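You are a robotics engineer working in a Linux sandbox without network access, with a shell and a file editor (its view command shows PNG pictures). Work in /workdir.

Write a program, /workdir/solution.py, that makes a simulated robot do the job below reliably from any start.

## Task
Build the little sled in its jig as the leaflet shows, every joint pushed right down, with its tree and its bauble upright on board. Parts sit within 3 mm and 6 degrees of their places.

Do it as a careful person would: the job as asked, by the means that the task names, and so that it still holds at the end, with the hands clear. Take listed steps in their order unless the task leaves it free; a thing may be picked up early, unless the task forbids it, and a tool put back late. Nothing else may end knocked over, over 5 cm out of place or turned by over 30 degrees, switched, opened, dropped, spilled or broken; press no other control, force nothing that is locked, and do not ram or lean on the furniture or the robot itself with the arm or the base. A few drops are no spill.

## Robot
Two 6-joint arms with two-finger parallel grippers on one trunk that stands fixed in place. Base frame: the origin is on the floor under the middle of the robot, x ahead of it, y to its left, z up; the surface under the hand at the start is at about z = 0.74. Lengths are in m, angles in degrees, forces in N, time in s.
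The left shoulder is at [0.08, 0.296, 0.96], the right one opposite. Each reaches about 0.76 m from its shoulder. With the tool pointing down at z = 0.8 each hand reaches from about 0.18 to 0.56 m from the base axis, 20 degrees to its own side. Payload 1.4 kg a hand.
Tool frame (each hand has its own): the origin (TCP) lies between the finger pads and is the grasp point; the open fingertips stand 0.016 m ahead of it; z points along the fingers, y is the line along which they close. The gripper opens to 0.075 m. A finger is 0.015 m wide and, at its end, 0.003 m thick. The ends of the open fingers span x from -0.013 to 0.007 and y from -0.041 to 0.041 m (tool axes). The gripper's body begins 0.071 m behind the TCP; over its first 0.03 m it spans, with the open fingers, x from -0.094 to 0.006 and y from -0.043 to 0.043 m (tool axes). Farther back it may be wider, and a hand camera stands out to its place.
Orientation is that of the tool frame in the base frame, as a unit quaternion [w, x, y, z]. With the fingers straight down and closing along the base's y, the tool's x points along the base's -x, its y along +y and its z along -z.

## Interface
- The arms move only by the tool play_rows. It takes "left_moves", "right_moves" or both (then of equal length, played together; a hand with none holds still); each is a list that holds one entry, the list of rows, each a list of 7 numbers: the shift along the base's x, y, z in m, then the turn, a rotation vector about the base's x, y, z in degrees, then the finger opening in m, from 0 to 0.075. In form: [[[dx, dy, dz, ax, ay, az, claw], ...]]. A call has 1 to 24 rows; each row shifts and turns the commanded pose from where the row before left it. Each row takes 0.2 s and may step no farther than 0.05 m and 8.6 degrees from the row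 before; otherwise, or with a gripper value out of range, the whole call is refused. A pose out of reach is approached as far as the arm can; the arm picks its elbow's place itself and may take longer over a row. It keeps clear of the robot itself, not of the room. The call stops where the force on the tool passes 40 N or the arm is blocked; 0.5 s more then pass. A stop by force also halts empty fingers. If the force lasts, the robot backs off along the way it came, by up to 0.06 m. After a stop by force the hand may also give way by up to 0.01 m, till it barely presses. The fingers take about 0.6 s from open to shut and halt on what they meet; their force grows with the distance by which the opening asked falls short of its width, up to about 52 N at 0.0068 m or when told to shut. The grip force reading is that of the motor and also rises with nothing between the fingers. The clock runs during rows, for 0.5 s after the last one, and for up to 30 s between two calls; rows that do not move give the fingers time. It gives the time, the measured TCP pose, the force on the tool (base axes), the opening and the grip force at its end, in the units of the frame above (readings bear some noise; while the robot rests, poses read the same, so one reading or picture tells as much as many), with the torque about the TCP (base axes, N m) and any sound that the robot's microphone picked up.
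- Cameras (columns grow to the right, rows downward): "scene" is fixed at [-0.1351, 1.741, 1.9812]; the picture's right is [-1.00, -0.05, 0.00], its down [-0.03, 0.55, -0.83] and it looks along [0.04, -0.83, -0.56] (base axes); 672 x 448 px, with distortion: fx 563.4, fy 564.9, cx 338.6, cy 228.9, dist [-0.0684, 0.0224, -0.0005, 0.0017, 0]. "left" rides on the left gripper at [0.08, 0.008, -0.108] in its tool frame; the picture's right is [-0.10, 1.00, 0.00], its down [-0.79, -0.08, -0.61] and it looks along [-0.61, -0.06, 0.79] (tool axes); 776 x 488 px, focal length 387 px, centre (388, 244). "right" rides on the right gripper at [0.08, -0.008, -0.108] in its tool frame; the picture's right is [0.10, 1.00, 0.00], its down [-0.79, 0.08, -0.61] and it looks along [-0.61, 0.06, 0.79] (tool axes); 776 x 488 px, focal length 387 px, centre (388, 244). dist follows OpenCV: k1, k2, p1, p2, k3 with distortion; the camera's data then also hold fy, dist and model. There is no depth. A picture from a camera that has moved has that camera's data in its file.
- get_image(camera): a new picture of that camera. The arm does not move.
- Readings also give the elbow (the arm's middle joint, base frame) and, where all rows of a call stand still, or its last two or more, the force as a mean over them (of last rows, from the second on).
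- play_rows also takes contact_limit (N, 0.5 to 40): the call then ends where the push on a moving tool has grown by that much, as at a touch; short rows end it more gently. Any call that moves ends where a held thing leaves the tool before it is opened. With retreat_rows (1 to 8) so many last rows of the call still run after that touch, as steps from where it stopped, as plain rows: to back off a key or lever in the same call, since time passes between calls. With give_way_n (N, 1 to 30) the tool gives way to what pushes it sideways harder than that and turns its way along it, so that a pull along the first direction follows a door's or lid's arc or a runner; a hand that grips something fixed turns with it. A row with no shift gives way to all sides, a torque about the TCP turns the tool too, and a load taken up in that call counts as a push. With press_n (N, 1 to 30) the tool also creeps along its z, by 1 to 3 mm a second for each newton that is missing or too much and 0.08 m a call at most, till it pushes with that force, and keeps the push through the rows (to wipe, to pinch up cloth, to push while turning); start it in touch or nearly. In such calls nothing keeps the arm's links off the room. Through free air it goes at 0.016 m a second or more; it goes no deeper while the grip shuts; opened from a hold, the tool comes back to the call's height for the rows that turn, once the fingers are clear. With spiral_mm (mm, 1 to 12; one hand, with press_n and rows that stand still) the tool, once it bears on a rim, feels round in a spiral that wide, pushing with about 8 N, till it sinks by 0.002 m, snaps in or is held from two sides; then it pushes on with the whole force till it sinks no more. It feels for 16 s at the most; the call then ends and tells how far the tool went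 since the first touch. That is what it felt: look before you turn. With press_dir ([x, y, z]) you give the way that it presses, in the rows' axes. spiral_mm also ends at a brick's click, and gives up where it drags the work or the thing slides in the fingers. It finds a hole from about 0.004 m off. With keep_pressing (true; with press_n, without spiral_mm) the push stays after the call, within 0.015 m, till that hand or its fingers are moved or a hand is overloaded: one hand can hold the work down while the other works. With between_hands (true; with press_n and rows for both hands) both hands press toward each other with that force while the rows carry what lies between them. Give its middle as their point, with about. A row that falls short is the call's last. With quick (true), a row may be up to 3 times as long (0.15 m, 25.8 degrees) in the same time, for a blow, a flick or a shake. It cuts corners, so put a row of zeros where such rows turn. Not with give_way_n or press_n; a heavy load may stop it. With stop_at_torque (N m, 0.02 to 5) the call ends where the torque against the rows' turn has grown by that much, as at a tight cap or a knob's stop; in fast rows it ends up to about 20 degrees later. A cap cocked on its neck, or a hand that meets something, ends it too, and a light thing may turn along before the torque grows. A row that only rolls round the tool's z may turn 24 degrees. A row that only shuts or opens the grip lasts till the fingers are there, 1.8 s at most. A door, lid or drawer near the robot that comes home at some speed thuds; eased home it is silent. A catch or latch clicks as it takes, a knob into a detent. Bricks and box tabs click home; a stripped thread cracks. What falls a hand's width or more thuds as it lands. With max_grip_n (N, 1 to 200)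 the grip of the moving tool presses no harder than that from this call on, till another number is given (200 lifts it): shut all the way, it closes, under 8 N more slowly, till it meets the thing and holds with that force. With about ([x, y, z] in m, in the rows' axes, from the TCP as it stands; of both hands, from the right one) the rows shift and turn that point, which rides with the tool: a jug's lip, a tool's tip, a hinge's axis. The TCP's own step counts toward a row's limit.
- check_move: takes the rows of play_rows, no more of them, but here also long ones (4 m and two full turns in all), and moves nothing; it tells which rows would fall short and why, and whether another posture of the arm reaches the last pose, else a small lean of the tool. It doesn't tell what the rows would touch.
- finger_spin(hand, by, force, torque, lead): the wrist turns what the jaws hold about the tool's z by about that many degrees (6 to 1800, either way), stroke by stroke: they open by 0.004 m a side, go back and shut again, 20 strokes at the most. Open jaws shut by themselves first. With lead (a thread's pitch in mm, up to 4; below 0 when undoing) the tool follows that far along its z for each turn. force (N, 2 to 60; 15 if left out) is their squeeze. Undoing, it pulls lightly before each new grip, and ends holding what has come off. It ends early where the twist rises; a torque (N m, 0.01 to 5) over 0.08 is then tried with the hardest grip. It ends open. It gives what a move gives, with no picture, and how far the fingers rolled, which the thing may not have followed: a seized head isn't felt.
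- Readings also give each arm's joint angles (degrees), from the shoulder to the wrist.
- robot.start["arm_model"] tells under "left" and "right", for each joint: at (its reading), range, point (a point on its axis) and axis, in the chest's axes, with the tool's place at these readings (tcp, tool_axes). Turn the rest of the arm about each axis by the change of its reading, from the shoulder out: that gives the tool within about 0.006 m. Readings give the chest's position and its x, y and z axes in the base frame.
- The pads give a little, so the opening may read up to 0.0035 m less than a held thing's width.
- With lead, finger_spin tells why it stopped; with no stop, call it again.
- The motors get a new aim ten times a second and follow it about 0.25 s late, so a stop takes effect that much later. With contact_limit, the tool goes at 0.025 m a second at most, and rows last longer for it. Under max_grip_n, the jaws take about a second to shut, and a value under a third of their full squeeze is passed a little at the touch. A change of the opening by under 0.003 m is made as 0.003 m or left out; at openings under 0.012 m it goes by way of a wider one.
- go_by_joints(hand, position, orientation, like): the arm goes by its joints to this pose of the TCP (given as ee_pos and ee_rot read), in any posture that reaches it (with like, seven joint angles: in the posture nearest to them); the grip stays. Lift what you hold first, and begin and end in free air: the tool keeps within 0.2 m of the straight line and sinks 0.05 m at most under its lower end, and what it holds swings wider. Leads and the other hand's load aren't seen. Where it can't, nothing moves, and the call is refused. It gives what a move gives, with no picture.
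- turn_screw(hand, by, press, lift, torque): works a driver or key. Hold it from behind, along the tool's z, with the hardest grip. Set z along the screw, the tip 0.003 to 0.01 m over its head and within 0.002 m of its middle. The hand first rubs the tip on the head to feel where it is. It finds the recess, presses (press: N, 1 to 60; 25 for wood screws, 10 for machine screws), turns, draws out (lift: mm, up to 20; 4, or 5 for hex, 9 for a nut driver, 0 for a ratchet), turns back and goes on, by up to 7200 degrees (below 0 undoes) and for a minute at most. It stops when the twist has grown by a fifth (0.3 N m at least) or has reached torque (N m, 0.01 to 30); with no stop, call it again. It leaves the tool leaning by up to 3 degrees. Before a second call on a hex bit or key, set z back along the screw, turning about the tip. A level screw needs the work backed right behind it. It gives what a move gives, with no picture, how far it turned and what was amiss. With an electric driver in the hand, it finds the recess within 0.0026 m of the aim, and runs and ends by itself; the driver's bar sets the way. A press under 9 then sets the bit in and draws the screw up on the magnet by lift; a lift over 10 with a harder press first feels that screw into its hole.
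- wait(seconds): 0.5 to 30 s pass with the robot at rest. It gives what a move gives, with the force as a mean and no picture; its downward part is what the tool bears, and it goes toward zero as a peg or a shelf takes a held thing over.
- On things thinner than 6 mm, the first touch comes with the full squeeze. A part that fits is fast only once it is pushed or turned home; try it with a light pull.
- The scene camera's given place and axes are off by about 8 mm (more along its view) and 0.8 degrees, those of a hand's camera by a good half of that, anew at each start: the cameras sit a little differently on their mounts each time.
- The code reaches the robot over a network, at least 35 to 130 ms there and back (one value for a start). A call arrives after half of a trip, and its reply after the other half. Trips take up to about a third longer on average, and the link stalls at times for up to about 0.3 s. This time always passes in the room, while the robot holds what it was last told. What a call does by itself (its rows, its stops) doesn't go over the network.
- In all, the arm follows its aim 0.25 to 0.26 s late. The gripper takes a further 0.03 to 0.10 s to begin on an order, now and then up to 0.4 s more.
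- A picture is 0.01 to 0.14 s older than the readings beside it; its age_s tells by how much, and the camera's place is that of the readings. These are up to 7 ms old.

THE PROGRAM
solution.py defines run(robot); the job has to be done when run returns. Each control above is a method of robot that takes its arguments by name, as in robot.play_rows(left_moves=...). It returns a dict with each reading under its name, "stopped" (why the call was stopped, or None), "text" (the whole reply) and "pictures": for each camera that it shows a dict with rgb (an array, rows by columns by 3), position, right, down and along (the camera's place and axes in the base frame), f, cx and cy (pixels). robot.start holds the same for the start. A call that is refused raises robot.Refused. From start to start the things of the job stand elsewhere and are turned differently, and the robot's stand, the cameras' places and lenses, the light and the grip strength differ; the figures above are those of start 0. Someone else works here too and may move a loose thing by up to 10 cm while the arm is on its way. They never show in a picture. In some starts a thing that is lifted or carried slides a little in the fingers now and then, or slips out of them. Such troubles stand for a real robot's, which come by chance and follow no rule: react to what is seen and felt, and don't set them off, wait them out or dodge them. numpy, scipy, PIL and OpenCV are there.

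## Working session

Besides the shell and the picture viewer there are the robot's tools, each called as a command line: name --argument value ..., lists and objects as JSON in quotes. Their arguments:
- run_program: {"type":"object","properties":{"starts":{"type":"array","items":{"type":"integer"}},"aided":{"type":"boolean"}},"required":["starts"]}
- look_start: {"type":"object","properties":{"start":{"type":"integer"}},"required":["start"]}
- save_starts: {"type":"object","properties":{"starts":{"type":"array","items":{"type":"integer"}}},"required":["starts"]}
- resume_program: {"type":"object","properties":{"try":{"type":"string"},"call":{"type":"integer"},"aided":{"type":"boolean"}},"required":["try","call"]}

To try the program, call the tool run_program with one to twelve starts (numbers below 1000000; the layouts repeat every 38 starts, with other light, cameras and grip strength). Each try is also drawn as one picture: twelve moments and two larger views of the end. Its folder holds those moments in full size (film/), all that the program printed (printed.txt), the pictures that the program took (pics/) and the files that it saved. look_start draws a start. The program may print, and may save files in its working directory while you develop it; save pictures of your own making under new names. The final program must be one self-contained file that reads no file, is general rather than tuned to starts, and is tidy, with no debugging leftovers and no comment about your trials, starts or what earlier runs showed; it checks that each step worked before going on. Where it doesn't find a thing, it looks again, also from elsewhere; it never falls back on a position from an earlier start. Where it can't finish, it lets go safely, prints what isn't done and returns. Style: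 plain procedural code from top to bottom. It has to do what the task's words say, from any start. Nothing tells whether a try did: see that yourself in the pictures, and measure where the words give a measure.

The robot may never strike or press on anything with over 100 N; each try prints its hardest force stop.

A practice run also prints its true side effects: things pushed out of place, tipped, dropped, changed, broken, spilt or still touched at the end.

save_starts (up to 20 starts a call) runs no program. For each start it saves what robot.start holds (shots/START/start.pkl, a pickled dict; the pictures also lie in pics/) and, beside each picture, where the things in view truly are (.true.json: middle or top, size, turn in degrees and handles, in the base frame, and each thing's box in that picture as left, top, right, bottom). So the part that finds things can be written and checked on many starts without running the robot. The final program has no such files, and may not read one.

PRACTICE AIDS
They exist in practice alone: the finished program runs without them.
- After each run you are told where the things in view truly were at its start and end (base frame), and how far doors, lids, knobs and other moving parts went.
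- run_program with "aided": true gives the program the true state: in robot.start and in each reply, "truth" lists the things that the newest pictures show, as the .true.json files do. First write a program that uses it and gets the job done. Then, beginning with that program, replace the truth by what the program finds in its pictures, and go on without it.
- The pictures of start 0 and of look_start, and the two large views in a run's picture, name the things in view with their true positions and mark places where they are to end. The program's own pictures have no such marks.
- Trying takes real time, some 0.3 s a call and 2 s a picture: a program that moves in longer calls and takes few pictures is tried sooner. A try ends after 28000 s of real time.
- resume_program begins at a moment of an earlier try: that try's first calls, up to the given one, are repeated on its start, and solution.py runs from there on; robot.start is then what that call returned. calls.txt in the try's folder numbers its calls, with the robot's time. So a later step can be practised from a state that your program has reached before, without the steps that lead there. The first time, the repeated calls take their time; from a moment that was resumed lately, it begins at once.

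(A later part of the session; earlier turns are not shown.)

```bash
cd /workdir && cat src/p8*.py
```

```text
# ---------------------------------------------------------------- watching the work

STILL, LOOSE, IN_HAND = spread(0.7, 0.4, 0.3, 0.2), spread(5, 4, 1, 1.5), np.array([2 * MM, 0.4 * MM, 2 * MM, 1, 3, 1])
ON_SLED, IN_SLOT = spread(1.3, 0.8, 0.8), np.array([1.2 * MM, 0.3 * MM, 0.6 * MM, 2.5, 0.5, 0.2])


def reseat(name):
    """A built part is sought from its drawn place, slid along as last seen; a runner may lean in its slot."""
    thing, drawn = THINGS[name], drawn_place(name)
    aside = 3 * (thing["kind"] != "runner")
    thing["T"] = shifted(drawn, (gap(drawn, thing["T"])[:3] / MM).clip((-6, -aside, 0), (1, aside, 0)) * MM)
    thing["sd"] = ON_SLED if aside else IN_SLOT


def observe(hands, point, doubts={}, stages=NEAR, strained=None, reach=0.13):
    """Takes new pictures and fits the things around a point; those in doubts may be off by so much.
    A strained arm bends unseen by its motors, so its pose is taken from the pictures and nothing is learnt."""
    views = [look(hand) for hand in hands]
    for view in views:
        view["prior"] = view["prior"] + np.diag(spread(1.5, 0.4) ** 2) * (view["hand"] == strained)
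    names = [name for name, thing in THINGS.items() if name != "leaflet" and
             (name in doubts or distance_to(thing["shape"], place_of(name), point[None], reach + 0.05)[0] < reach)]
    for name in names:
        THINGS[name]["sd"] = doubts.get(name, FIXED if name == "jig" else STILL)
        if name in STATE["built"] and name not in doubts:
            reseat(name)
    result = fit(views, names, stages) if names else {}
    count = sum(n for name, (_, n) in result.items() if not THINGS[name]["hand"])
    if sum(share * n for name, (share, n) in result.items() if not THINGS[name]["hand"]) > 0.55 * count > 15:
        for view in views:
            if view["hand"] == strained:
                ARMS[strained]["T"] = view["T"]
            else:
                learn(view)
    if "bauble" in doubts:
        thing, T = THINGS["bauble"], capped(place_of("bauble"), views, 30)
        thing.update({"in_hand": inv(ARMS[thing["hand"]]["T"]) @ T} if thing["hand"] else {"T": T})
    STATE["latest"] = views
    return {name: share * count / (count + 3) for name, (share, count) in result.items()}


def watch(hand, point, poses):
    """Puts the other hand where it sees a point across this hand's line of sight, out of the way of its poses."""
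    other = other_than(hand)
    busy = np.concatenate([arm_balls(hand, posture_for(hand, T)) for T in poses])
    busy[:, 3] += 0.015 + 0.035 * (THINGS[ARMS[hand]["holds"]]["kind"] in SWAY)
    natural = heading(point - apply(STATE["base"], SHOULDERS[other]))
    bearing = natural + 0.6 * ((heading(poses[0][:, 1]) - natural + 90) % 180 - 90)
    camera = ARMS[other]["T"] @ ARMS[other]["camera"]
    seen = apply(inv(camera), point)
    if 0.2 < seen[2] < 0.42 and abs(seen[0]) < 0.45 * seen[2] and -0.5 < seen[1] / seen[2] < -0.12 \
            and abs(heading(point - camera[:3, 3]) - bearing) < 22 and ball_gap(arm_balls(other), busy) > ARM_GAP:
        return HANDS
    for T in islice(viewpoints(other, point, bearing, 33, busy), 3):
        if travel(other, T, False):
            return HANDS
    if ball_gap(arm_balls(other), busy) < ARM_GAP:
        travel(other, parking_pose(other), False)
    return (hand,)


def look_down(point, sides):
    """Views of the table around a point, from above and from so many degrees to the side."""
    views = []
    for side in sides:
        for hand in sorted(HANDS, key=lambda h: norm(apply(STATE["base"], SHOULDERS[h]) - point)):
            other, bearing = other_than(hand), heading(point - apply(STATE["base"], SHOULDERS[hand])) + side
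            parked = arm_balls(other, posture_for(other, parking_pose(other)))
            play(hand, [], claw=CLAW_ROOM, rest=1)
            if any(travel(hand, T) for T in islice(viewpoints(hand, point, bearing, 70 - abs(side) / 2, parked), 2)):
                observe([hand], point, {}, WIDE, reach=0.25)
                views.append(study(STATE["latest"][0]))
                break
    return views


def search_near(name, kind, point):
    """Looks for a part on the table around a point, and then for one that leans on something there."""
    THINGS.pop(name, None)
    views, spots = [], table_grid(0.005)
    spots = spots[norm(spots - point * (1, 1, 0)) < 0.16]
    for sides in ((0, 35), (-35,)):
        views += look_down(point * (1, 1, 0), sides)
        if views and find_on_table(name, kind, views, spots):
            return True
    return bool(views) and find_askew(name, kind, views, spots)


def search_table(name, kind):
    views = [view for y, x in product((0.35, 0.05, -0.25, -0.52), (0.33, 0.58))
             for view in look_down(apply(STATE["base"], (x, y, TABLE)), (0,))]
    spots = table_spots(views + STATE["views"], 0.005, 0.08)
    return find_on_table(name, kind, views, spots) or find_askew(name, kind, views, spots)


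# ---------------------------------------------------------------- taking and setting down

SQUEEZE = {"tree": 32, "bauble": 12}
MATCH = {"runner": 0.6, "bearer": 0.58, "wide slat": 0.75, "narrow slat": 0.78, "backrest": 0.68, "tow bar": 0.52,
         "tree": 0.45, "bauble": 0.3}


def lifted(hand, T, way, height):
    """T moved along a way by so much, or by as much as the arm can reach."""
    poses = np.array([shifted(T, way * h) for h in np.linspace(height, 0, 12)])
    return poses[np.argmax(rough_joints(hand, poses)[1] > 2)]


def holding(hand):
    arm = ARMS[hand]
    return arm["width"] > 0.5 * arm["pinch"] and arm["squeeze"] > 2


def take_hold(hand, name):
    """Enters that the fingers have shut on a thing, which centres it between them."""
    arm, thing, pinch = ARMS[hand], THINGS[name], ARMS[hand]["grasp"]
    miss = twist_of(inv(arm["T"]) @ thing["T"] @ pinch)
    thing.update(hand=hand, in_hand=twist(miss * (1, 0, 1, 0, 1, 0)) @ inv(pinch))
    arm["holds"] = name


def let_go(hand):
    """Takes the load off the arm, opens the fingers and draws them out."""
    arm = ARMS[hand]
    relax(hand)
    if arm["holds"]:
        THINGS[arm["holds"]].update(T=place_of(arm["holds"]), hand=None)
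    arm["holds"] = None
    play(hand, [], claw=arm["width"] + CLAW_ROOM, rest=4, max_grip_n=200)
    start, way = arm["T"], way_out(arm["T"])
    nudge(hand, lifted(hand, start, way, 0.006))
    glide(hand, lifted(hand, start, way, HOVER), stride=0.012)


def grasp(name, move, match):
    """Shuts the fingers on a thing as planned, if its edges match so well there. Returns what went wrong, if anything."""
    hand, thing = move["hand"], THINGS[name]
    arm, thing["T"] = ARMS[hand], move["from"]
    arm.update(grasp=move["grasp"], pinch=move["width"])
    grip = lambda out: lifted(hand, thing["T"] @ move["grasp"], way_out(thing["T"] @ move["grasp"]), out)
    play(hand, [], claw=move["width"] + CLAW_ROOM, rest=1)
    if not travel(hand, grip(HOVER)):
        return "no way"
    for doubt, stages, outs in ((LOOSE, WIDE, [0.02]), (LOOSE / 2, WIDE[1:], [0.02, 0.009, 0]), (LOOSE / 3, NEAR, [0])):
        share = observe([hand], thing["T"][:3, 3], {name: doubt}, stages)[name]
        note("pick", name, "%.2f" % share, mm(gap(move["from"], thing["T"])), mm(gap(grip(0), arm["T"])))
        if doubt is LOOSE and (share < match or not alike(thing["kind"], thing["T"], move["from"], 0.012)):
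            return "moved"
        if any(settle(hand, grip(out), (1.8 if out else 1.1) * MM) for out in outs):
            break
    if miss_of(hand, grip(0)) > 4 * MM:
        let_go(hand)
        return "blocked"
    play(hand, [], claw=0, rest=7, max_grip_n=SQUEEZE.get(thing["kind"], 200))
    note("width", arm["width"], arm["squeeze"], mm(gap(grip(0), arm["T"])))
    if not -6 * MM < arm["width"] - move["width"] < 3 * MM:
        let_go(hand)
        return "missed"
    take_hold(hand, name)
    return None


def lift(hand):
    """Raises what the hand holds straight up. Returns what went wrong, if anything."""
    start = ARMS[hand]["T"]
    nudge(hand, shifted(start, UP * 0.008))
    glide(hand, lifted(hand, start, UP, HOVER), stride=0.012)
    return None if holding(hand) else "dropped"


def measure_in_hand(hands, name, point):
    """Finds how the held part sits in the fingers, even if it has slid. Returns whether it was made out."""
    thing, enough = THINGS[name], MATCH[THINGS[name]["kind"]]
    guess = thing["in_hand"]
    best = observe(hands, point, {name: IN_HAND}, WIDE)[name], thing["in_hand"]
    for angle, x, z in product((0, -12, 12, -26, 26), (0, -8, 8), (0, 8)) if best[0] < enough else ():
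        thing["in_hand"] = at(x, 0, z) @ pose(R=turn(y=angle)) @ guess
        share, count = fit([dict(view) for view in STATE["latest"]], [name], WIDE)[name]
        best = max(best, (share * count / (count + 3), thing["in_hand"]), key=lambda found: found[0])
    thing["in_hand"] = best[1]
    note("held", name, "%.2f" % best[0], mm(twist_of(best[1] @ inv(guess))))
    return best[0] > enough - 0.1


def touch_down(hand, grip, lowest):
    """Lowers the grip toward its goal in small steps, till something holds it up or it is at the lowest height."""
    arm = ARMS[hand]
    for _ in range(20):
        target = max(arm["T"][2, 3] - grip[2, 3] - 3 * MM, lowest)
        stopped = settle(hand, shifted(grip, UP * target), 0.7 * MM, 2)
        if stopped or arm["T"][2, 3] - grip[2, 3] - target > 1.3 * MM or target == lowest:
            break
    note("down", mm(gap(grip, arm["T"])))


def bear(hand, grip, point, loads, rock=np.zeros(3)):
    """Bears on a point with one load (N) after the other, while the grip stays as high over its goal as
    it is and rocks once about that point (by a rotation vector)."""
    offset, aims = UP * (ARMS[hand]["T"][2, 3] - grip[2, 3]), []
    for load, (x, y) in zip(loads, arc(0, 0, 1, 45, 360, len(loads) - 1) + [(0, 0)]):
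        T = pose(point + offset, turn(*(rock * y + UP * 0.7 * norm(rock) * x))) @ pose(-point) @ grip
        aims.append(loaded_aim(hand, T, load, point + offset))
    return play(hand, aims, rest=1, stride=0.022)


# How a part goes in: the point that stands for its joints, the height (mm) at which they may first touch and
# that under which they have found their way, the force with which it feels for that and the most that takes
# it home, and how it is rocked while it feels.
FITS = {"runner": (X * 30, 8, 5.5, 4, 7, 0.6 * Y), "bearer": (UP * 10, 20, 18.5, 3, 28, 1.0 * X),
        "backrest": (UP * 10, 20, 18.5, 3, 28, 1.0 * X), "wide slat": (UP * 0, 10, 8.3, 3, 22, 1.0 * Y),
        "narrow slat": (UP * 0, 10, 8.3, 3, 22, 1.0 * Y), "tow bar": (UP * 0, 15, 11, 2, 18, 1.2 * X),
        "tree": (UP * 0, 11, 9.8, 4, 20, 1.5 * Y), "bauble": (UP * 0, 6, 4, 1.5, 1.5, 0 * Y)}
HOME, SWAY, RAKE = 0.7, {"bearer": 0.75, "backrest": 0.4}, {"tow bar": 0.65}


def joint_of(kind, T):
    return apply(T, FITS[kind][0] * MM)


def joint_offset(hands, name, place, tag=()):
    """Measures how far (mm) the joints of the held part stand from their place."""
    thing = THINGS[name]
    result = observe(hands, joint_of(thing["kind"], place), {name: IN_HAND / 3}, strained=thing["hand"])
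    joint = (joint_of(thing["kind"], place_of(name)) - joint_of(thing["kind"], place)) / MM
    note("  ", *tag, joint, mm(gap(place, place_of(name)))[3:], *[mm(gap(drawn_place(n), THINGS[n]["T"]))[[0, 2, 3] if THINGS[n]["kind"] == "runner" else [0, 1, 2]] for n in STATE["built"]][-3:], "%.2f" % result[name], "ADRIFT" * ARMS[thing["hand"]]["adrift"])
    return joint


def feel_in(hand, hands, name, goal):
    """Stirs and rocks the held part under a light push till it drops into its joints. Returns whether it did."""
    thing = THINGS[name]
    _, _, found, feel, _, rock = FITS[thing["kind"]]
    side, force, last = np.zeros(2), 1.5, None
    for tries in range(14):
        joint = joint_offset(hands, name, goal, ("feel", np.r_[side, force]))
        if joint[2] < found or not holding(hand):
            break
        if tries:
            side = (side - (0.06 + 0.03 * force) * (2 * joint[:2] - last[:2])).clip(-1 - 0.25 * force, 1 + 0.25 * force)
            force = min(1.1 * force + 1, feel)
        stir, last = min(0.25 + 0.15 * tries, 1.5), joint
        loads = [np.r_[side + stir * np.array([y, x]), -force] for x, y in arc(0, 0, 1, 45, 360, 8) + [(0, 0)]]
        if bear(hand, goal @ inv(thing["in_hand"]), joint_of(thing["kind"], goal), loads, rock):
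            break
    return joint[2] < found


def drive_home(hand, hands, name, place, ahead):
    """Pushes the held part down its joints, so much (mm) ahead of its place while that is still free. A snug
    joint makes the sled lean, so where the part stalls the push grows and sways it upright; the push on the
    tow bar is raked, or the sled would tip. Returns whether it got home."""
    thing, force, stalls, last, finished = THINGS[name], 2.0, 0, np.inf, False
    most, point, loads = FITS[thing["kind"]][4], joint_of(thing["kind"], place), [np.zeros(3)]
    for _ in range(36):
        x, y, height = joint_offset(hands, name, place, ("drive", loads[-1], len(loads)))
        stalls, last = (0 if last - height > 1 else stalls + 1), height
        home = height < HOME and (abs(y) < 1.3 or thing["kind"] != "bearer")
        if home and finished or force == most and stalls > 3 or not holding(hand):
            break
        if home:
            force, finished = min(1.3 * force + 3, most), True
        elif stalls and force < most:
            force, stalls = min(1.14 * force + 1.2, most), 1
        along = (-ahead - x) / max(height - 11, 3) if height > 9 else 0.05 - 0.1 * x
        along = RAKE[thing["kind"]] * min(force / 5, 1) if thing["kind"] in RAKE else np.clip(along, -0.3, 0.4)
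        loads = [force * np.array([along, np.clip(-0.12 * y, -0.35, 0.35) * min(1, 6 / force), -1])]
        if stalls and force > 4 and not home and thing["kind"] in SWAY:
            sway = min(SWAY[thing["kind"]] * force, 10) * min(0.4 + 0.3 * abs(y), 1)
            loads = [loads[0] * (1, 0, 1) - Y * np.sign(y) * sway] * 2 + loads
        if bear(hand, place @ inv(thing["in_hand"]), point, loads):
            break
    return height < 2 * HOME


def straighten(hand, hands, name, place):
    """Eases a seated part sideways, and the leaning sled with it, till it stands over its place."""
    thing, side = THINGS[name], 0.0
    for _ in range(9):
        if bear(hand, place @ inv(thing["in_hand"]), joint_of(thing["kind"], place), [np.array([0, side, -2.0])]):
            break
        y = joint_offset(hands, name, place, ("straighten", side))[1]
        if abs(y) < 0.7 or not holding(hand):
            break
        side = np.clip(side - np.sign(y) * min(0.3 + 0.3 * abs(y), 1), -6, 6)


def seat(hand, hands, name, place):
    """Drives the held part home, straightens the sled and lets go."""
    kind = THINGS[name]["kind"]
    drive_home(hand, hands, name, place, 1.4 * (kind == "bearer" and len(STATE["built"]) == 2))
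    if kind not in ("runner", "bauble"):
        straighten(hand, hands, name, place)
    keep(name + " in")
    leave(hand, hands, name)


def leave(hand, hands, name):
    seen = place_of(name)
    let_go(hand)
    THINGS[name]["T"] = seen
    observe(hands, apply(seen, middle_of(THINGS[name]["kind"])), {name: spread(2, 2)})


def has_room(hand, T):
    """Whether the arm reaches T, and the fingers fit in there."""
    balls = moved_balls(T, gripper_balls(ARMS[hand]["width"]))
    return rough_joints(hand, T)[1] > -1 and clearance(balls) > -2 * MM


def put(name, move, goal_now):
    """Carries the held thing over its place, measures it there and sets it in. Returns what went wrong, if anything."""
    hand, thing = move["hand"], THINGS[name]
    arm, entry = ARMS[hand], FITS[thing["kind"]][1] * MM if move["final"] else 2 * MM
    grip = lambda height: lifted(hand, goal_now() @ inv(thing["in_hand"]), UP, height)
    if not travel(hand, grip(entry + 0.025)):
        return "no way"
    point = apply(goal_now(), middle_of(thing["kind"]))
    hands = watch(hand, point, [grip(0), grip(HOVER)])
    if not holding(hand):
        return "dropped"
    if not (measure_in_hand(hands, name, point) and has_room(hand, grip(0))) and move["final"]:
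        return "badly held"
    for i in range(4):
        settle(hand, grip(entry + 3 * MM))
        share = observe(hands, point, {name: IN_HAND / (2 + i)})[name]
        miss = gap(shifted(goal_now(), UP * (entry + 3 * MM)), place_of(name))
        note("over", name, "%.2f" % share, "miss", mm(miss))
        if not holding(hand):
            return "dropped"
        if norm(miss[:2]) < (0.7 + 0.2 * i) * MM * (1 if move["final"] else 4):
            break
    keep(name + " over")
    resync(hand)
    touch_down(hand, grip(0), FITS[thing["kind"]][2] * MM - MM if move["final"] else -1.5 * MM)
    if not move["final"]:
        leave(hand, hands, name)
    elif feel_in(hand, hands, name, goal_now()):
        seat(hand, hands, name, move["to"])
    else:
        relax(hand)
        return lift(hand) or "not in"
    return None


def set_aside(hand, name, origin):
    """Lays the held part on a free stretch of the table, or else back where it came from."""
    thing = THINGS[name]
    poses = np.array([T for rest, cost in resting_places(name) if cost < 2 for T in twins(thing["kind"], rest)]).reshape(-1, 4, 4)
    grips = poses @ inv(thing["in_hand"])
    worth = np.minimum(rough_joints(hand, grips)[1], 12) / 12 - grips[:, 2, 2]
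    roomy = (poses[k] for k in np.argsort(-worth)[:60] if has_room(hand, grips[k]))
    for T in [*islice(roomy, 3), origin]:
        if holding(hand) and not put(name, {"hand": hand, "final": False}, lambda: T):
            break
```

```bash
cd /workdir && cat src/p9*.py; cat dev/aid.py; cat exp/e8.py
```

```text
# ---------------------------------------------------------------- the job

STEPS = [("runner", at(0, -GAUGE, 8)), ("runner", at(0, GAUGE, 8)), ("bearer", at(POST, 0, 38)), ("bearer", at(-POST, 0, 38)),
         ("wide slat", at(0, 0, 60)), ("narrow slat", at(0, -PEG, 60)), ("narrow slat", at(0, PEG, 60)),
         ("backrest", at(BACK_POST, 0, 38)), ("tow bar", at(FORK, 0, 64)), ("tree", at(TREE_HOLE, 0, 55)),
         ("bauble", at(BAUBLE_HOLE, 0, 86))]
CARRIED_BY = {"bearer": ("runner", Y * GAUGE), "backrest": ("runner", Y * GAUGE), "tow bar": ("runner", Y * GAUGE),
              "wide slat": ("bearer", X * POST), "narrow slat": ("bearer", X * POST),
              "tree": ("wide slat", X * 10), "bauble": ("wide slat", X * 10)}


def nearest_twin(kind, T, other):
    poses = twins(kind, T)
    return poses[np.argmax(np.einsum("nij,ij->n", poses[:, :3, :3], other[:3, :3]))]


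def drift_of(kind, place):
    """How the joints for a part stand off their drawn places, as a level move of the world."""
    if kind not in CARRIED_BY:
        return at(-2.5)
    carrier, half = CARRIED_BY[kind]
    joints, moved = place[:3, 3] + UP * 0.01 + np.array([half, -half]) * MM, []
    for joint in joints:
        name = min((n for n in STATE["built"] if THINGS[n]["kind"] == carrier), key=lambda n: norm(STATE["built"][n][:3, 3] - joint))
        drawn = nearest_twin(carrier, STATE["built"][name], THINGS[name]["T"])
        moved.append(apply(THINGS[name]["T"] @ inv(drawn), joint))
    R = turn(z=np.clip(heading(moved[0] - moved[1]) - heading(half), -0.7, 0.7))
    return pose((np.mean(moved, 0) - R @ joints.mean(0)) * (1, 1, 0) - X * 2.3 * MM * (kind == "bearer" and len(STATE["built"]) == 2), R)


def drawn_place(name):
    return nearest_twin(THINGS[name]["kind"], STATE["built"][name], THINGS[name]["T"])


def shun(kind, move, dislike):
    """Adds a cost to the grasps that are like one that failed."""
    grasps, failed = grasps_of(kind)[0], twins(kind, at()) @ move["grasp"]
    like = ((grasps[:, :3, 2] @ failed[:, :3, 2].T > 0.97) & (grasps[:, :3, 1] @ failed[:, :3, 1].T > 0.9)
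            & (cdist(grasps[:, :3, 3], failed[:, :3, 3]) < 0.015)).any(1)
    dislike.reshape(2, -1)[HANDS.index(move["hand"])] += 5 * like


def goals_for(kind, place):
    return [(place, 0)] + [(place @ pose(R=turn(y=a)), 2 - 0.7 * a) for a in (-4, -8, -12, -16) if kind == "backrest"]


def bring(name, kind, place):
    """Brings a part into its place, whatever happens to it on the way. Returns whether it got there."""
    dislike, match = np.zeros(2 * len(grasps_of(kind)[0])), MATCH[kind]
    if name not in THINGS:
        search_table(name, kind)
    for _ in range(9):
        move = name in THINGS and plan_move(name, goals_for(kind, place), dislike)
        note(name, "plan", move and (move["hand"], move["final"], "%.1f" % move["cost"], "%.0f" % (move["width"] / MM)), move and mm(twist_of(move["to"] @ move["grasp"] @ pose(R=DOWNWARD))))
        if not move:
            return False
        hand, goal_now = move["hand"], lambda: (drift_of(kind, place) if move["final"] else at()) @ move["to"]
        trouble = grasp(name, move, match) or lift(hand) or put(name, move, goal_now)
        if trouble == "not in":
            note("TROUBLE", trouble)
            trouble = put(name, move, goal_now)
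        if not trouble and move["final"]:
            STATE["built"][name] = place
            return True
        if trouble: note("TROUBLE", trouble)
        if trouble and ARMS[hand]["holds"] and holding(hand):
            shun(kind, move, dislike)
            set_aside(hand, name, move["from"])
        if ARMS[hand]["holds"] and holding(hand):
            return False
        if ARMS[hand]["holds"] or trouble in ("moved", "missed"):
            last = place_of(name) if ARMS[hand]["holds"] else move["from"]
            ARMS[hand]["holds"] = None
            if search_near(name, kind, apply(last, middle_of(kind))) or search_table(name, kind):
                match -= 0.1 * alike(kind, THINGS[name]["T"], move["from"], 3 * MM)
            note("SEARCH", name in THINGS and mm(gap(last, THINGS[name]["T"])), STATE["quality"])
        if trouble in ("no way", "blocked", "missed"):
            shun(kind, move, dislike)
    return False


def inspect():
    """Measures the sled. Returns the built parts that are not seen in their places, and those that don't sit right."""
    shares, gone, amiss = observe(HANDS, UP * 0.05, {}, WIDE[1:]), [], []
    for name in STATE["built"]:
        kind, T, drawn = THINGS[name]["kind"], THINGS[name]["T"], drawn_place(name)
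        offset, half = gap(drawn, T), CARRIED_BY.get(kind, (None, X * 80))[1]
        height = offset[2] / MM + abs(turn(*offset[3:]) @ half)[2]
        if kind == "bauble":
            THINGS[name]["T"] = T = capped(T, STATE["latest"], 30)
        slant = np.degrees(np.arccos(min(T[:3, 2] @ drawn[:3, 2], 1))) * (kind != "tow bar")
        if kind == "bearer" and "wide slat" in STATE["built"]:
            continue
        if shares[name] < MATCH[kind] - 0.15:
            gone.append(name)
        elif height > 1.5 or abs(offset[1]) > 2 * MM or slant > 5:
            amiss.append(name)
    note("sled", *["%s%s(%s|%.1f)" % (n[0], n[-1], " ".join("%.1f" % x for x in mm(gap(drawn_place(n), THINGS[n]["T"]))), shares[n]) for n in STATE["built"]])
    if gone or amiss: note("FAULT", gone, amiss)
    return gone, amiss


def look_over_sled():
    """Puts the hands where they see the sled from either side."""
    for hand, side in zip(HANDS, (-35, 35)):
        other, middle = other_than(hand), UP * 0.05
        busy = arm_balls(other, posture_for(other, parking_pose(other)) if hand == HANDS[0] else None)
        bearing = heading(middle - apply(STATE["base"], SHOULDERS[hand])) + side / 2
        play(hand, [], claw=CLAW_ROOM, rest=1)
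        any(travel(hand, T, hand == HANDS[0]) for T in islice(viewpoints(hand, middle, bearing, 42, busy), 3))


def press_again(name):
    """Takes hold of a built part where it is and drives it home."""
    place = STATE["built"].pop(name)
    move = plan_move(name, [(place, 0)], 0, directly=True)
    note(name, "again", move and (move["hand"], "%.1f" % move["cost"]))
    if move and not grasp(name, move, 0):
        grip = ARMS[move["hand"]]["T"]
        seat(move["hand"], watch(move["hand"], place[:3, 3], [grip, shifted(grip, UP * HOVER)]), name, move["to"])
    STATE["built"][name] = place


def came_off(name):
    """Looks for a built part that is not seen in its place. Returns whether it lies somewhere else."""
    drawn, thing, place = drawn_place(name), THINGS.pop(name), STATE["built"].pop(name)
    kind, views = thing["kind"], [study(view) for view in STATE["latest"]]
    if not find(name, kind, views, drawn[None], 4 * MM, 1, spread(3, 3, 4, 5), spread(3, 3)):
        search_near(name, kind, place[:3, 3])
    away = not alike(kind, THINGS.setdefault(name, thing)["T"], drawn, 0.015)
    STATE["built"].update({} if away else {name: place})
    return away


def mend(closely):
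    """Checks the sled and puts right what is wrong with it. Returns the parts that stay wrong."""
    if not closely and not any(inspect()):
        return []
    for tries_left in (2, 1, 0):
        look_over_sled()
        gone, amiss = inspect()
        keep("sled %d %d" % (len(STATE["built"]), tries_left))
        if not gone + amiss or not tries_left:
            return gone + amiss
        kinds = {THINGS[name]["kind"]: name for name in STATE["built"]}
        carriers = [CARRIED_BY[kind][0] for kind in kinds if kind in CARRIED_BY]
        name = (gone + amiss)[0]
        kind, place = THINGS[name]["kind"], STATE["built"][name]
        if name in gone and kind not in carriers and came_off(name) or kind == "bauble":
            STATE["built"].pop(name, None)
            if not bring(name, kind, place):
                return [name]
        elif kind in carriers and kind != "wide slat":
            press_again(kinds.get("wide slat", kinds["bearer"]))
        else:
            press_again(name)


def build():
    """Goes through the leaflet's steps. Returns what is left undone."""
    for number, (kind, place) in enumerate(STEPS):
        if number < len(STATE["built"]): continue
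        left = [name for name in names_of(kind) if name not in STATE["built"]]
        left.sort(key=lambda name: norm(THINGS[name]["T"][:3, 3] - place[:3, 3]) if name in THINGS else np.inf)
        if not bring(left[0], kind, place):
            return [f"{kind} not fitted" for kind, _ in STEPS[number:]]
        keep(left[0] + " end")
        wrong = mend(number == len(STEPS) - 1)
        if len(STATE["built"]) <= number:
            return [f"{name} came off" for name in wrong] + [f"{kind} not fitted" for kind, _ in STEPS[number + 1:]]
    return [f"{name} does not sit right" for name in wrong]


def clear_hands():
    for hand in HANDS:
        if ARMS[hand]["holds"]:
            glide(hand, shifted(ARMS[hand]["T"], -UP * 0.25), contact_limit=8)
            let_go(hand)
    for hand in HANDS:
        travel(hand, parking_pose(hand))

# ================= development aids (not in the final program)
import pickle, time
LOG = []
np.set_printoptions(suppress=True, linewidth=170)
def mm(v): v=np.array(v,float); return np.r_[v[:3]*1000, v[3:]].round(2)
class Rec:
    def __init__(s, r): s.r = r; s.start = r.start; s.Refused = r.Refused; s.n = 0; s.truth = {}; LOG.append(dict(call='start', r={k: v for k, v in r.start.items() if k != 'pictures'}))
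    def __getattr__(s, name):
        f = getattr(s.r, name)
        def g(**kw):
            r = f(**kw); s.n += 1
            LOG.append(dict(call=name, kw=kw, n=s.n, r={k: v for k, v in r.items() if k != 'pictures'}))
            if 'truth' in r: s.last_truth = r['truth']
            return r
        return g
def dump(): pickle.dump(LOG, open('log.pkl', 'wb')); open('notes.txt', 'w').write('\n'.join(NOTES) + '\n')
NOTES = []
def note(*a):
    f = lambda x: '[' + ' '.join('%.1f' % v for v in x) + ']' if isinstance(x, np.ndarray) else '%.3g' % x if isinstance(x, float) else str(x)
    NOTES.append('%d ' % getattr(STATE.get('robot'), 'n', 0) + ' '.join(map(f, a)))
KIND = {'sled runner': ('runner', (-12.9, 0, 33.6)), 'cross bearer': ('bearer', (0, 0, 16)), 'backrest': ('backrest', (0, 0, 40)), 'narrow slat': ('narrow slat', (0, 0, 3)),
        'wide slat': ('wide slat', (0, 0, 3)), 'tow bar': ('tow bar', (0, 0, 0)), 'small bauble': ('bauble', (0, 0, 9.5)), 'mini yarn tree': ('tree', (0, 0, 37.5)), 'slotted rack': ('rack', (0, 0, 5.5))}
def truth_poses(truth):
    out = []
    for t in (truth['things'] if isinstance(truth, dict) else truth):
        if t['name'] in KIND:
            kind, c = KIND[t['name']]
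            out.append((kind, pose(t['centre'], turn(z=t['yaw'] + 90)) @ at(*-np.array(c, float)), t))
    return out
def aided_world(robot):
    P = truth_poses(robot.start['truth'])
    back = [T for k, T, t in P if k == 'backrest'][0]
    J = back @ at(-52.9, -261, -4)
    STATE['base'] = inv(J)
    take_readings(robot.start)
    add_thing('jig', 'jig', np.eye(4), spread(0, 0))
    count = {}
    for k, T, t in P:
        count[k] = count.get(k, 0) + 1
        name = k + (' %d' % count[k] if k in ('runner', 'bearer', 'narrow slat') else '')
        add_thing(name, k, STATE['base'] @ T, spread(3, 1, 0.5, 0.5))
def overlay(view, name=None, names=None, crop=None, zoom=1):
    im = np.ascontiguousarray(np.clip(view['rgb'][..., ::-1] * 1.25, 0, 255).astype('u1'))
    im = cv2.resize(im, None, fx=zoom, fy=zoom, interpolation=cv2.INTER_CUBIC)
    C = inv(camera_of(view))
    scene = {n: (t['shape'], C @ place_of(n)) for n, t in THINGS.items()}
    for n in (names or scene):
        P, _, _ = visible_edges(view, *scene[n], [scene[m] for m in scene if m != n])
        for u, v in (pixels(view, P) + .5) * zoom: im[int(v), int(u)] = (0, 255, 0) if not THINGS[n]['hand'] else (255, 255, 0)
    P, _, _ = visible_edges(view, finger_shape(view['width']), inv(ARMS[view['hand']]['camera']), masked=False)
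    for u, v in (pixels(view, P) + .5) * zoom: im[int(v), int(u)] = (0, 255, 255)
    if crop: im = im[crop[1] * zoom:crop[3] * zoom, crop[0] * zoom:crop[2] * zoom]
    im = im[::-1, ::-1]
    if name: cv2.imwrite(name, im)
    return im
DOWN = np.diag([-1.0, 1, -1])
def tool(x, y, z, yaw=0, pitch=0, roll=0): return pose(np.array([x, y, z]) * MM, turn(z=yaw) @ turn(y=-pitch) @ turn(x=roll) @ DOWN)
def snap():
    LOG.append(dict(call='snap', arms={h: dict(a) for h, a in ARMS.items()}, base=STATE['base'], things={n: {k: v for k, v in t.items() if k != 'shape'} for n, t in THINGS.items()}, state={'built': dict(STATE.get('built', {}))}))
_look = look
def look(hand):
    snap(); v = _look(hand); LOG.append(dict(call='view', view={k: x for k, x in v.items() if k not in ('smooth', 'free', 'rgb')}, jpg=cv2.imencode('.png', v['rgb'])[1])); return v
def view_pose(h, target, az, el, dist, off=19):
    d = turn(z=az) @ turn(y=el) @ np.array([1., 0, 0])
    R = turn(z=az) @ turn(y=-(90 - el + off - 37.6)) @ DOWN
    return pose(np.array(target) * MM - d * dist * MM - R @ ARMS[h]['camera'][:3, 3], R)
def run_dir(run):
    import glob
    return sorted(glob.glob('/workdir/runs/' + ('%03d_*' % run if isinstance(run, int) else '%03d_start%d' % run)))[0]
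def resume(robot, run, index=-1):
    import glob
    L = pickle.load(open(run_dir(run) + '/log.pkl', 'rb'))
    if index > 0: L = L[:[i for i, e in enumerate(L) if e.get('n') == index + 1][0]]; index = -1
    s = [e for e in L if e['call'] == 'snap'][index]
    SHAPES.update(make_shapes()); STATE.update(robot=robot, base=s['base']); STATE.update(s.get('state', {}))
    ARMS.update({h: dict(a) for h, a in s['arms'].items()})
    for n, t in s['things'].items(): THINGS[n] = {**t, 'shape': SHAPES[t['kind']]}
    for e in L[max(i for i, e in enumerate(L) if e is s):]:
        for h in HANDS:
            for row in e.get('kw', {}).get(h + '_moves', [[]])[0]:
                A = ARMS[h]['aim']; ARMS[h]['aim'] = pose(A[:3, 3] + row[:3], turn(*row[3:6]) @ A[:3, :3]); ARMS[h]['claw'] = row[6]
    take_readings(robot.wait(seconds=0.5))
def run(robot):
    robot = Rec(robot)
    try: go(robot)
    finally: snap(); dump()

def keep(tag):
    snap()
    cv2.imwrite(tag.replace(' ', '_') + '.jpg', np.hstack([overlay(v) for v in STATE['latest']]))

def frame_state(hands, point, name, tag):
    arm = ARMS[THINGS[name]['hand'] or 'left']
    keepb = (arm['bias'].copy(), arm['covariance'].copy(), arm['T'].copy())
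    arm['covariance'] = arm['covariance'] + np.diag(np.r_[[0.001 ** 2] * 3, np.zeros(24)])
    d = {n: spread(1.5, 2) for n in STATE['built']}
    if THINGS[name]['hand']: d[name] = IN_HAND / 2
    observe(hands, point, d, WIDE[1:])
    out = []
    for n in sorted(set(STATE['built']) | {name}):
        T = place_of(n); k = THINGS[n]['kind']
        P = STATE['built'].get(n, STATE.get('place'))
        e = mm(gap(nearest_twin(k, P, T), T)).round(1); out.append('%s%s(%s)' % (n[0], n[-1], ' '.join('%.1f' % x for x in e[:6])))
    print('    ', tag, ' '.join(out))
    arm['bias'], arm['covariance'], arm['T'] = keepb

def resume_any(robot, options):
    """options: (run, start, global call). Picks the one whose last readings match."""
    r = robot.wait(seconds=0.5); best = None
    for run, start, n in options:
        L = pickle.load(open(run_dir((run, start)) + '/log.pkl', 'rb'))
        cut = [i for i, e in enumerate(L) if e.get('n') == n][0]
        while cut + 1 < len(L) and L[cut + 1]['call'] in ('view',): cut += 1
        nxt = [e for e in L[cut + 1:] if e['call'] == 'snap']
        L = L[:cut + 1]
        last = [e for e in L if 'left_ee_pos' in e.get('r', {})][-1]['r']
        d = sum(norm(np.subtract(last[h + '_ee_pos'], r[h + '_ee_pos'])) for h in HANDS)
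        if best is None or d < best[0]: best = (d, L, n, (run, start), nxt)
    d, L, n, key, nxt = best
    s = [e for e in L if e['call'] == 'snap'][-1]
    SHAPES.update(make_shapes()); STATE.update(robot=robot, base=s['base']); STATE.update(s.get('state', {}))
    ARMS.update({h: dict(a) for h, a in s['arms'].items()})
    for name, t in s['things'].items(): THINGS[name] = {**t, 'shape': SHAPES[t['kind']]}
    for e in L[max(i for i, e in enumerate(L) if e is s):]:
        for h in HANDS:
            for row in e.get('kw', {}).get(h + '_moves', [[]])[0]:
                A = ARMS[h]['aim']; ARMS[h]['aim'] = pose(A[:3, 3] + row[:3], turn(*row[3:6]) @ A[:3, :3]); ARMS[h]['claw'] = row[6]
    take_readings(r); robot.n = n + 1
    root = L[0].get('root', key); LOG[0]['root'] = root
    STATE['views'] = old_views(root)
    print('resumed', key, n, 'miss %.4f' % d)
def old_views(run, count=14):
    import glob
    L = pickle.load(open(run_dir(run) + '/log.pkl', 'rb')); out = []
    for e in [e for e in L if e['call'] == 'view'][:count]:
        v = dict(e['view']); v['rgb'] = cv2.imdecode(e['jpg'], 1); v['smooth'] = cv2.GaussianBlur(np.sqrt(v['rgb'].astype(np.float32) / 255), (0, 0), 0.7); mask_fingers(v); out.append(expect(v))
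    return out
def go(robot):
    set_up(robot); STATE['built'] = {}; t0 = time.time()
    survey(); note('survey', round(time.time() - t0), 'jig', mm(twist_of(inv(STATE['base'])))[[0,1,5]], 'missing', [n for k in list(PARTS)+['leaflet','rack','slat rest','ornament rack'] for n in names_of(k) if n not in THINGS])
    left = build(); clear_hands()
    note('FIN', left, round(time.time() - t0))
```

```bash
cd /workdir && cat src/p1*.py
```

```text
"""Builds the little sled in its jig, in the order of the leaflet.

The hand cameras do all the measuring: the edges of known shapes are fitted to their pictures,
which places the hands, the loose parts and the part in the fingers relative to the jig.
World frame: the origin is on the table under the sled's deck, x to the sled's rear, z up.
Lengths are in metres (shapes are drawn in millimetres), angles in degrees.
"""
import re
from itertools import islice, product

import cv2
import numpy as np
from scipy.linalg import block_diag
from scipy.optimize import least_squares
from scipy.spatial import cKDTree
from scipy.spatial.distance import cdist
from scipy.spatial.transform import Rotation

MM = 0.001
UP = np.array([0.0, 0.0, 1.0])


# ---------------------------------------------------------------- poses

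def turn(x=0.0, y=0.0, z=0.0):
    """Rotation matrix for a rotation vector in degrees."""
    return Rotation.from_rotvec([x, y, z], degrees=True).as_matrix()


def turn_of(R):
    return Rotation.from_matrix(R).as_rotvec(degrees=True)


def pose(p=(0, 0, 0), R=np.eye(3)):
    T = np.eye(4)
    T[:3, :3], T[:3, 3] = R, p
    return T


def at(x=0.0, y=0.0, z=0.0, yaw=0.0):
    """Level pose from millimetres and degrees."""
    return pose(np.array([x, y, z]) * MM, turn(z=yaw))


def inv(T):
    return np.linalg.inv(T)


def apply(T, points):
    return np.asarray(points) @ T[:3, :3].T + T[:3, 3]


def twist(v):
    """Pose for a small shift (m) and turn (degrees)."""
    return pose(v[:3], turn(*v[3:]))


def twist_of(T):
    return np.r_[T[:3, 3], turn_of(T[:3, :3])]


def shifted(T, shift):
    return pose(T[:3, 3] + shift, T[:3, :3])


def gap(A, B):
    """Shift and turn, in the outer axes, that take pose A to pose B."""
    return np.r_[B[:3, 3] - A[:3, 3], turn_of(B[:3, :3] @ A[:3, :3].T)]


def between(A, B, share):
    d = gap(A, B) * share
    return pose(A[:3, 3] + d[:3], turn(*d[3:]) @ A[:3, :3])


def norm(v):
    return np.linalg.norm(v, axis=-1)


def unit(v):
    return v / (norm(v)[..., None] + 1e-12)


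def heading(v):
    return np.degrees(np.arctan2(v[1], v[0]))


def spread(shift, angle, lift=None, tilt=None):
    """Standard deviations of a pose, from millimetres and degrees."""
    lift, tilt = shift if lift is None else lift, angle if tilt is None else tilt
    return np.array([shift * MM, shift * MM, lift * MM, tilt, tilt, angle]) + 1e-7


# ---------------------------------------------------------------- shapes
# A shape holds points on its edges, each with the edge's direction, the normals and finishes of
# its two faces and its kind, and a list of solids for occlusion and clearance.

BOARD, BOARD_SIDE, PLY, BURNT, RED, BLUE, YARN, GOLD, BLACK, PAPER = range(10)
TONE = np.array([0.7, 0.4, 0.55, 0.25, 0.55, 0.2, 0.55, 0.55, 0.2, 0.9])
RIDGE, GROOVE, SMOOTH = range(3)
AXES = {"z": np.eye(3), "y": turn(x=90), "x": np.array([[0.0, 0, 1], [1, 0, 0], [0, 1, 0]])}
CELLS_PER_MM = 4


def arc(x, y, radius, start, end, count, radius_y=None):
    a = np.radians(np.linspace(start, end, count))
    return list(zip(x + radius * np.cos(a), y + (radius_y or radius) * np.sin(a)))


def disc(x, y, radius):
    return arc(x, y, radius, 0, 345, 24)


def rectangle(x, y, length, width, radius=0):
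    corners = ((1, 1, 0), (-1, 1, 90), (-1, -1, 180), (1, -1, 270))
    return [point for sx, sy, a in corners
            for point in arc(x + sx * (length / 2 - radius), y + sy * (width / 2 - radius), radius, a, a + 90,
                             5 if radius else 1)]


def edge_rows(start, end, normal_a, normal_b, kind, finish_a, finish_b, step=2.0):
    start, end = np.array(start, float), np.array(end, float)
    count = int(norm(end - start) / step + 0.7)
    return [[*(start + (i + 0.5) / count * (end - start)), *unit(end - start), *normal_a, *normal_b,
             kind, finish_a, finish_b] for i in range(count)]


def make_shape(rows, solids=(), axis="z"):
    rows, A = np.array(rows).reshape(-1, 15), AXES[axis]
    return {"point": rows[:, :3] @ A.T * MM, "along": rows[:, 3:6] @ A.T, "a": rows[:, 6:9] @ A.T,
            "b": rows[:, 9:12] @ A.T, "kind": rows[:, 12].astype(int), "finish": rows[:, 13:].astype(int),
            "solids": list(solids)}


def solid(rings, low, high, axis="z"):
    """An extruded outline with holes, as a map of the signed distance to that outline."""
    rings = [np.array(ring, float) for ring in rings]
    corner, far = rings[0].min(0) - 1, rings[0].max(0) + 1
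    mask = np.zeros(((far - corner)[::-1] * CELLS_PER_MM + 2).astype(int), np.uint8)
    cv2.fillPoly(mask, [np.round((ring - corner) * CELLS_PER_MM * 16).astype(np.int32) for ring in rings], 1, shift=4)
    depth = cv2.distanceTransform(1 - mask, cv2.DIST_L2, 5) - cv2.distanceTransform(mask, cv2.DIST_L2, 5)
    return {"T": pose(R=AXES[axis]), "low": np.r_[corner, low] * MM, "high": np.r_[far, high] * MM,
            "depth": depth * (MM / CELLS_PER_MM)}


def prism(outline, low, high, axis, face, side, holes=(), ends=(0, 1), walls=True, filled=True):
    rows = []
    for index, ring in enumerate([outline, *holes]):
        P = np.array(ring, float)
        if (cv2.contourArea(P.astype(np.float32), True) > 0) == (index > 0):
            P = P[::-1]
        Q = np.roll(P, -1, 0)
        along = np.c_[unit(Q - P), np.zeros(len(P))]
        out = np.cross(along, UP)
        for i in range(len(P)):
            for end in ends:
                z = (low, high)[end]
                rows += edge_rows([*P[i], z], [*Q[i], z], UP * (2 * end - 1), out[i], RIDGE, face, side)
            if walls:
                kind = SMOOTH if along[i] @ along[i - 1] > 0.85 else RIDGE if out[i - 1] @ along[i] < 0 else GROOVE
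                rows += edge_rows([*P[i], low], [*P[i], high], out[i - 1], out[i], kind, side, side)
    return make_shape(rows, [solid([outline, *holes], low, high, axis)] if filled else [], axis)


def cone(low, high, radius_low, radius_high, finish, ends=(0, 1), slices=1):
    rows, ring = [], np.c_[arc(0, 0, 1, 0, 350, 36), np.zeros(36)]
    out = unit(unit(ring + np.roll(ring, -1, 0)) + UP * (radius_low - radius_high) / (high - low))
    rims = ring * radius_low + UP * low, ring * radius_high + UP * high
    for i in range(36):
        rows += edge_rows(rims[0][i], rims[1][i], out[i - 1], out[i], SMOOTH, finish, finish)
        for end in ends:
            rows += edge_rows(rims[end][i], rims[end][(i + 1) % 36], UP * (2 * end - 1), out[i], RIDGE, finish, finish,
                              step=1.5)
    z = np.linspace(low, high, slices + 1)
    radii = np.interp((z[1:] + z[:-1]) / 2, (low, high), (radius_low, radius_high))
    return make_shape(rows, [solid([disc(0, 0, r)], z[i], z[i + 1]) for i, r in enumerate(radii)])


def joined(*shapes):
    shape = {key: np.concatenate([s[key] for s in shapes]) for key in shapes[0] if key != "solids"}
    return {**shape, "solids": [body for s in shapes for body in s["solids"]]}


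def board(outline, height, holes=()):
    return joined(prism(outline, 0, height, "z", BOARD, BOARD_SIDE, holes, ends=(1,), walls=False),
                  prism(outline, 0, height, "z", BOARD_SIDE, PLY, ends=(0,), walls=False, filled=False))


def notch(middle, mouth, bottom):
    lip = mouth + 2.1 * np.sign(bottom - mouth)
    return [(middle + 6.2, mouth), (middle + 4.15, lip), (middle + 4.15, bottom),
            (middle - 4.15, bottom), (middle - 4.15, lip), (middle - 6.2, mouth)]


POST, BACK_POST, FORK, GAUGE, PEG = 52.5, 89.5, -115.5, 40.0, 42.0
TREE_HOLE, BAUBLE_HOLE, BALL = -28.0, 20.0, 22.5
FEET = [(55, 0), *notch(GAUGE, 0, 10), *notch(-GAUGE, 0, 10), (-55, 0)]


def runner_shape():
    outline = [(BACK_POST + 12.6, 0)]
    for x in (BACK_POST, POST, -POST):
        outline += [(x + 12.6, 12), (x + 12.6, 50), *notch(x, 50, 40), (x - 12.6, 50), (x - 16, 12)]
    outline += arc(-65.5, 56, 44, -99, -166.5, 8)[:-1] + arc(FORK, 56, 12.5, -55, 70, 8)
    outline += [(FORK + 4.25, 52), (FORK - 4.25, 52)] + arc(FORK, 56, 12.5, 110, 245, 8)
    return prism(outline + arc(-65.5, 56, 56, -168, -90, 11)[1:], -4, 4, "y", PLY, BURNT)


def bearer_shape():
    pegs = [joined(prism(rectangle(0, y, 8, 8), 22, 29.5, "z", PLY, PLY, ends=()),
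                   prism(rectangle(0, y, 5.5, 5.5), 29.5, 32, "z", PLY, PLY, ends=(1,), walls=False))
            for y in (-PEG, 0, PEG)]
    return joined(prism(FEET + [(-55, 22), (55, 22)], -4, 4, "x", PLY, BURNT), *pegs)


def slat_shape(width, finish, holes=()):
    holes = [rectangle(-POST, 0, 8.3, 8.3), rectangle(POST, 0, 8.3, 8.3), *holes]
    return prism(rectangle(0, 0, 155, width, 4.4), 0, 6, "z", finish, BURNT, holes)


def tow_bar_shape():
    ends = [joined(prism(disc(0, 0, 3.9), *sorted((s * 34, s * 46)), "y", PLY, PLY, ends=()),
                   prism(rectangle(0, 0, 15.8, 15.8), *sorted((s * 46, s * 58)), "y", RED, RED)) for s in (-1, 1)]
    return joined(prism(disc(0, 0, 6.6), -33.7, 33.7, "y", RED, RED), *ends)


def bauble_shape():
    """The origin is the middle of the ball; the ball's outline depends on the view and is added later."""
    shape = cone(21.5, 30, 6.3, 6.3, GOLD, ends=(1,))
    for z in np.arange(-BALL, BALL, 5):
        shape["solids"].append(solid([disc(0, 0, np.sqrt(BALL ** 2 - (z + 2.5) ** 2) - 0.8)], z, z + 5))
    shape["solids"].append(solid([disc(0, 0, 1.5)], 30, 41))
    return {**shape, "ball": BALL * MM}


def jig_shape():
    slots = [rectangle(3.8, y, 197.2, 8.2) for y in (-GAUGE, GAUGE)]
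    arrow = [(-86, 0), (-66, -17.5), (-66, -6), (-50, -6), (-50, 6), (-66, 6), (-66, 17.5)]
    return joined(board(rectangle(-3, 0, 246.1, 136.2, 5), 16, slots),
                  prism(arrow, 16, 16.1, "z", BURNT, BOARD, ends=(1,), walls=False, filled=False))


def rack_shape():
    slots = [rectangle(x, 42, 9.4, 111.8) for x in (65, -15, -85)] + [rectangle(6.5, y, 197.5, 9.4) for y in (-85, -40)]
    return board(rectangle(0, 0, 241, 211, 5), 11, slots)


def slat_rest_shape():
    rails = [prism(rectangle(x, 0, 8, 170), 4, 13, "z", BOARD, BOARD_SIDE, ends=(1,)) for x in (-39, 39)]
    return joined(board(rectangle(0, 0, 130, 170), 4), *rails)


def leaflet_shape():
    """The leaflet leans back on its stand; the origin is the middle of its foot."""
    corners, face = [(0, -210, 4), (0, 210, 4), (150, 210, 265), (150, -210, 265)], unit(np.array([-261.0, 0, 150]))
    rows = [row for a, b in zip(corners, corners[1:] + corners[:1])
            for row in edge_rows(a, b, face, unit(np.cross(np.subtract(b, a), face)), RIDGE, PAPER, PAPER, 8)]
    return make_shape(rows, [solid([[(-2, 0), (150, 265), (190, 0)]], -210, 210, "y")])


def make_shapes():
    return {
        "leaflet": leaflet_shape(),
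        "jig": jig_shape(), "rack": rack_shape(), "slat rest": slat_rest_shape(),
        "ornament rack": board(rectangle(0, 0, 58, 138, 4), 16, [disc(0, 38, 12), disc(0, -40, 4)]),
        "runner": runner_shape(), "bearer": bearer_shape(),
        "wide slat": slat_shape(32, PLY, [disc(TREE_HOLE, 0, 3.2), disc(BAUBLE_HOLE, 0, 10.3)]),
        "narrow slat": slat_shape(20, RED),
        "backrest": prism(FEET + arc(0, 49.6, 55, 180, 0, 25, 30.4), -4, 4, "x", RED, BURNT),
        "tow bar": tow_bar_shape(),
        "tree": joined(cone(0, 11, 3, 3, PLY, ends=(0,)), cone(11, 22, 10.5, 10.5, BURNT, ends=(0,)),
                       cone(22, 75, 14, 3.2, YARN, slices=6)),
        "bauble": bauble_shape(),
    }


def depth_at(body, xy):
    cell = ((xy - body["low"][:2]) * (CELLS_PER_MM / MM) + 0.5).astype(int)
    rows, columns = body["depth"].shape
    return body["depth"][cell[..., 1].clip(0, rows - 1), cell[..., 0].clip(0, columns - 1)]


def bounds_of(shape):
    corners = np.array([body["T"][:3, :3] @ body[end] for body in shape["solids"] for end in ("low", "high")])
    return corners.min(0), corners.max(0)


def distance_to(shape, T, points, limit=0.04):
    """Signed distance from points to a shape at pose T, up to a limit."""
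    result, local = np.full(len(points), limit), apply(inv(T), points)
    low, high = bounds_of(shape)
    near = np.flatnonzero(((local > low - limit) & (local < high + limit)).all(1))
    for body in shape["solids"] if len(near) else ():
        P = local[near] @ body["T"][:3, :3]
        beyond = np.maximum(body["low"] - P, P - body["high"])
        flat, outside = depth_at(body, P[:, :2]), norm(beyond[:, :2].clip(0))
        d = np.c_[np.where(outside > 0, np.hypot(flat, outside), flat), beyond[:, 2]]
        result[near] = np.minimum(result[near], norm(d.clip(0)) + d.max(1).clip(None, 0))
    return result


def hidden_by(shape, T, points):
    """Which points (camera frame) lie behind or inside a shape at pose T."""
    hidden, steps = np.zeros(len(points), bool), (np.arange(20) + 0.5) / 20
    for body in shape["solids"]:
        M = inv(T @ body["T"])
        eye, ray = M[:3, 3], points @ M[:3, :3].T + 1e-12
        t0, t1 = (body["low"] + 0.15 * MM - eye) / ray, (body["high"] - 0.15 * MM - eye) / ray
        enter, leave = np.minimum(t0, t1).max(1).clip(0), np.maximum(t0, t1).min(1).clip(None, 0.998)
        k = np.flatnonzero((enter < leave) & ~hidden)
        if not len(k):
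            continue
        t = enter[k, None] + (leave - enter)[k, None] * steps
        hidden[k] = (depth_at(body, eye[:2] + t[..., None] * ray[k, None, :2]) < -0.4 * MM).any(1)
    return hidden
```

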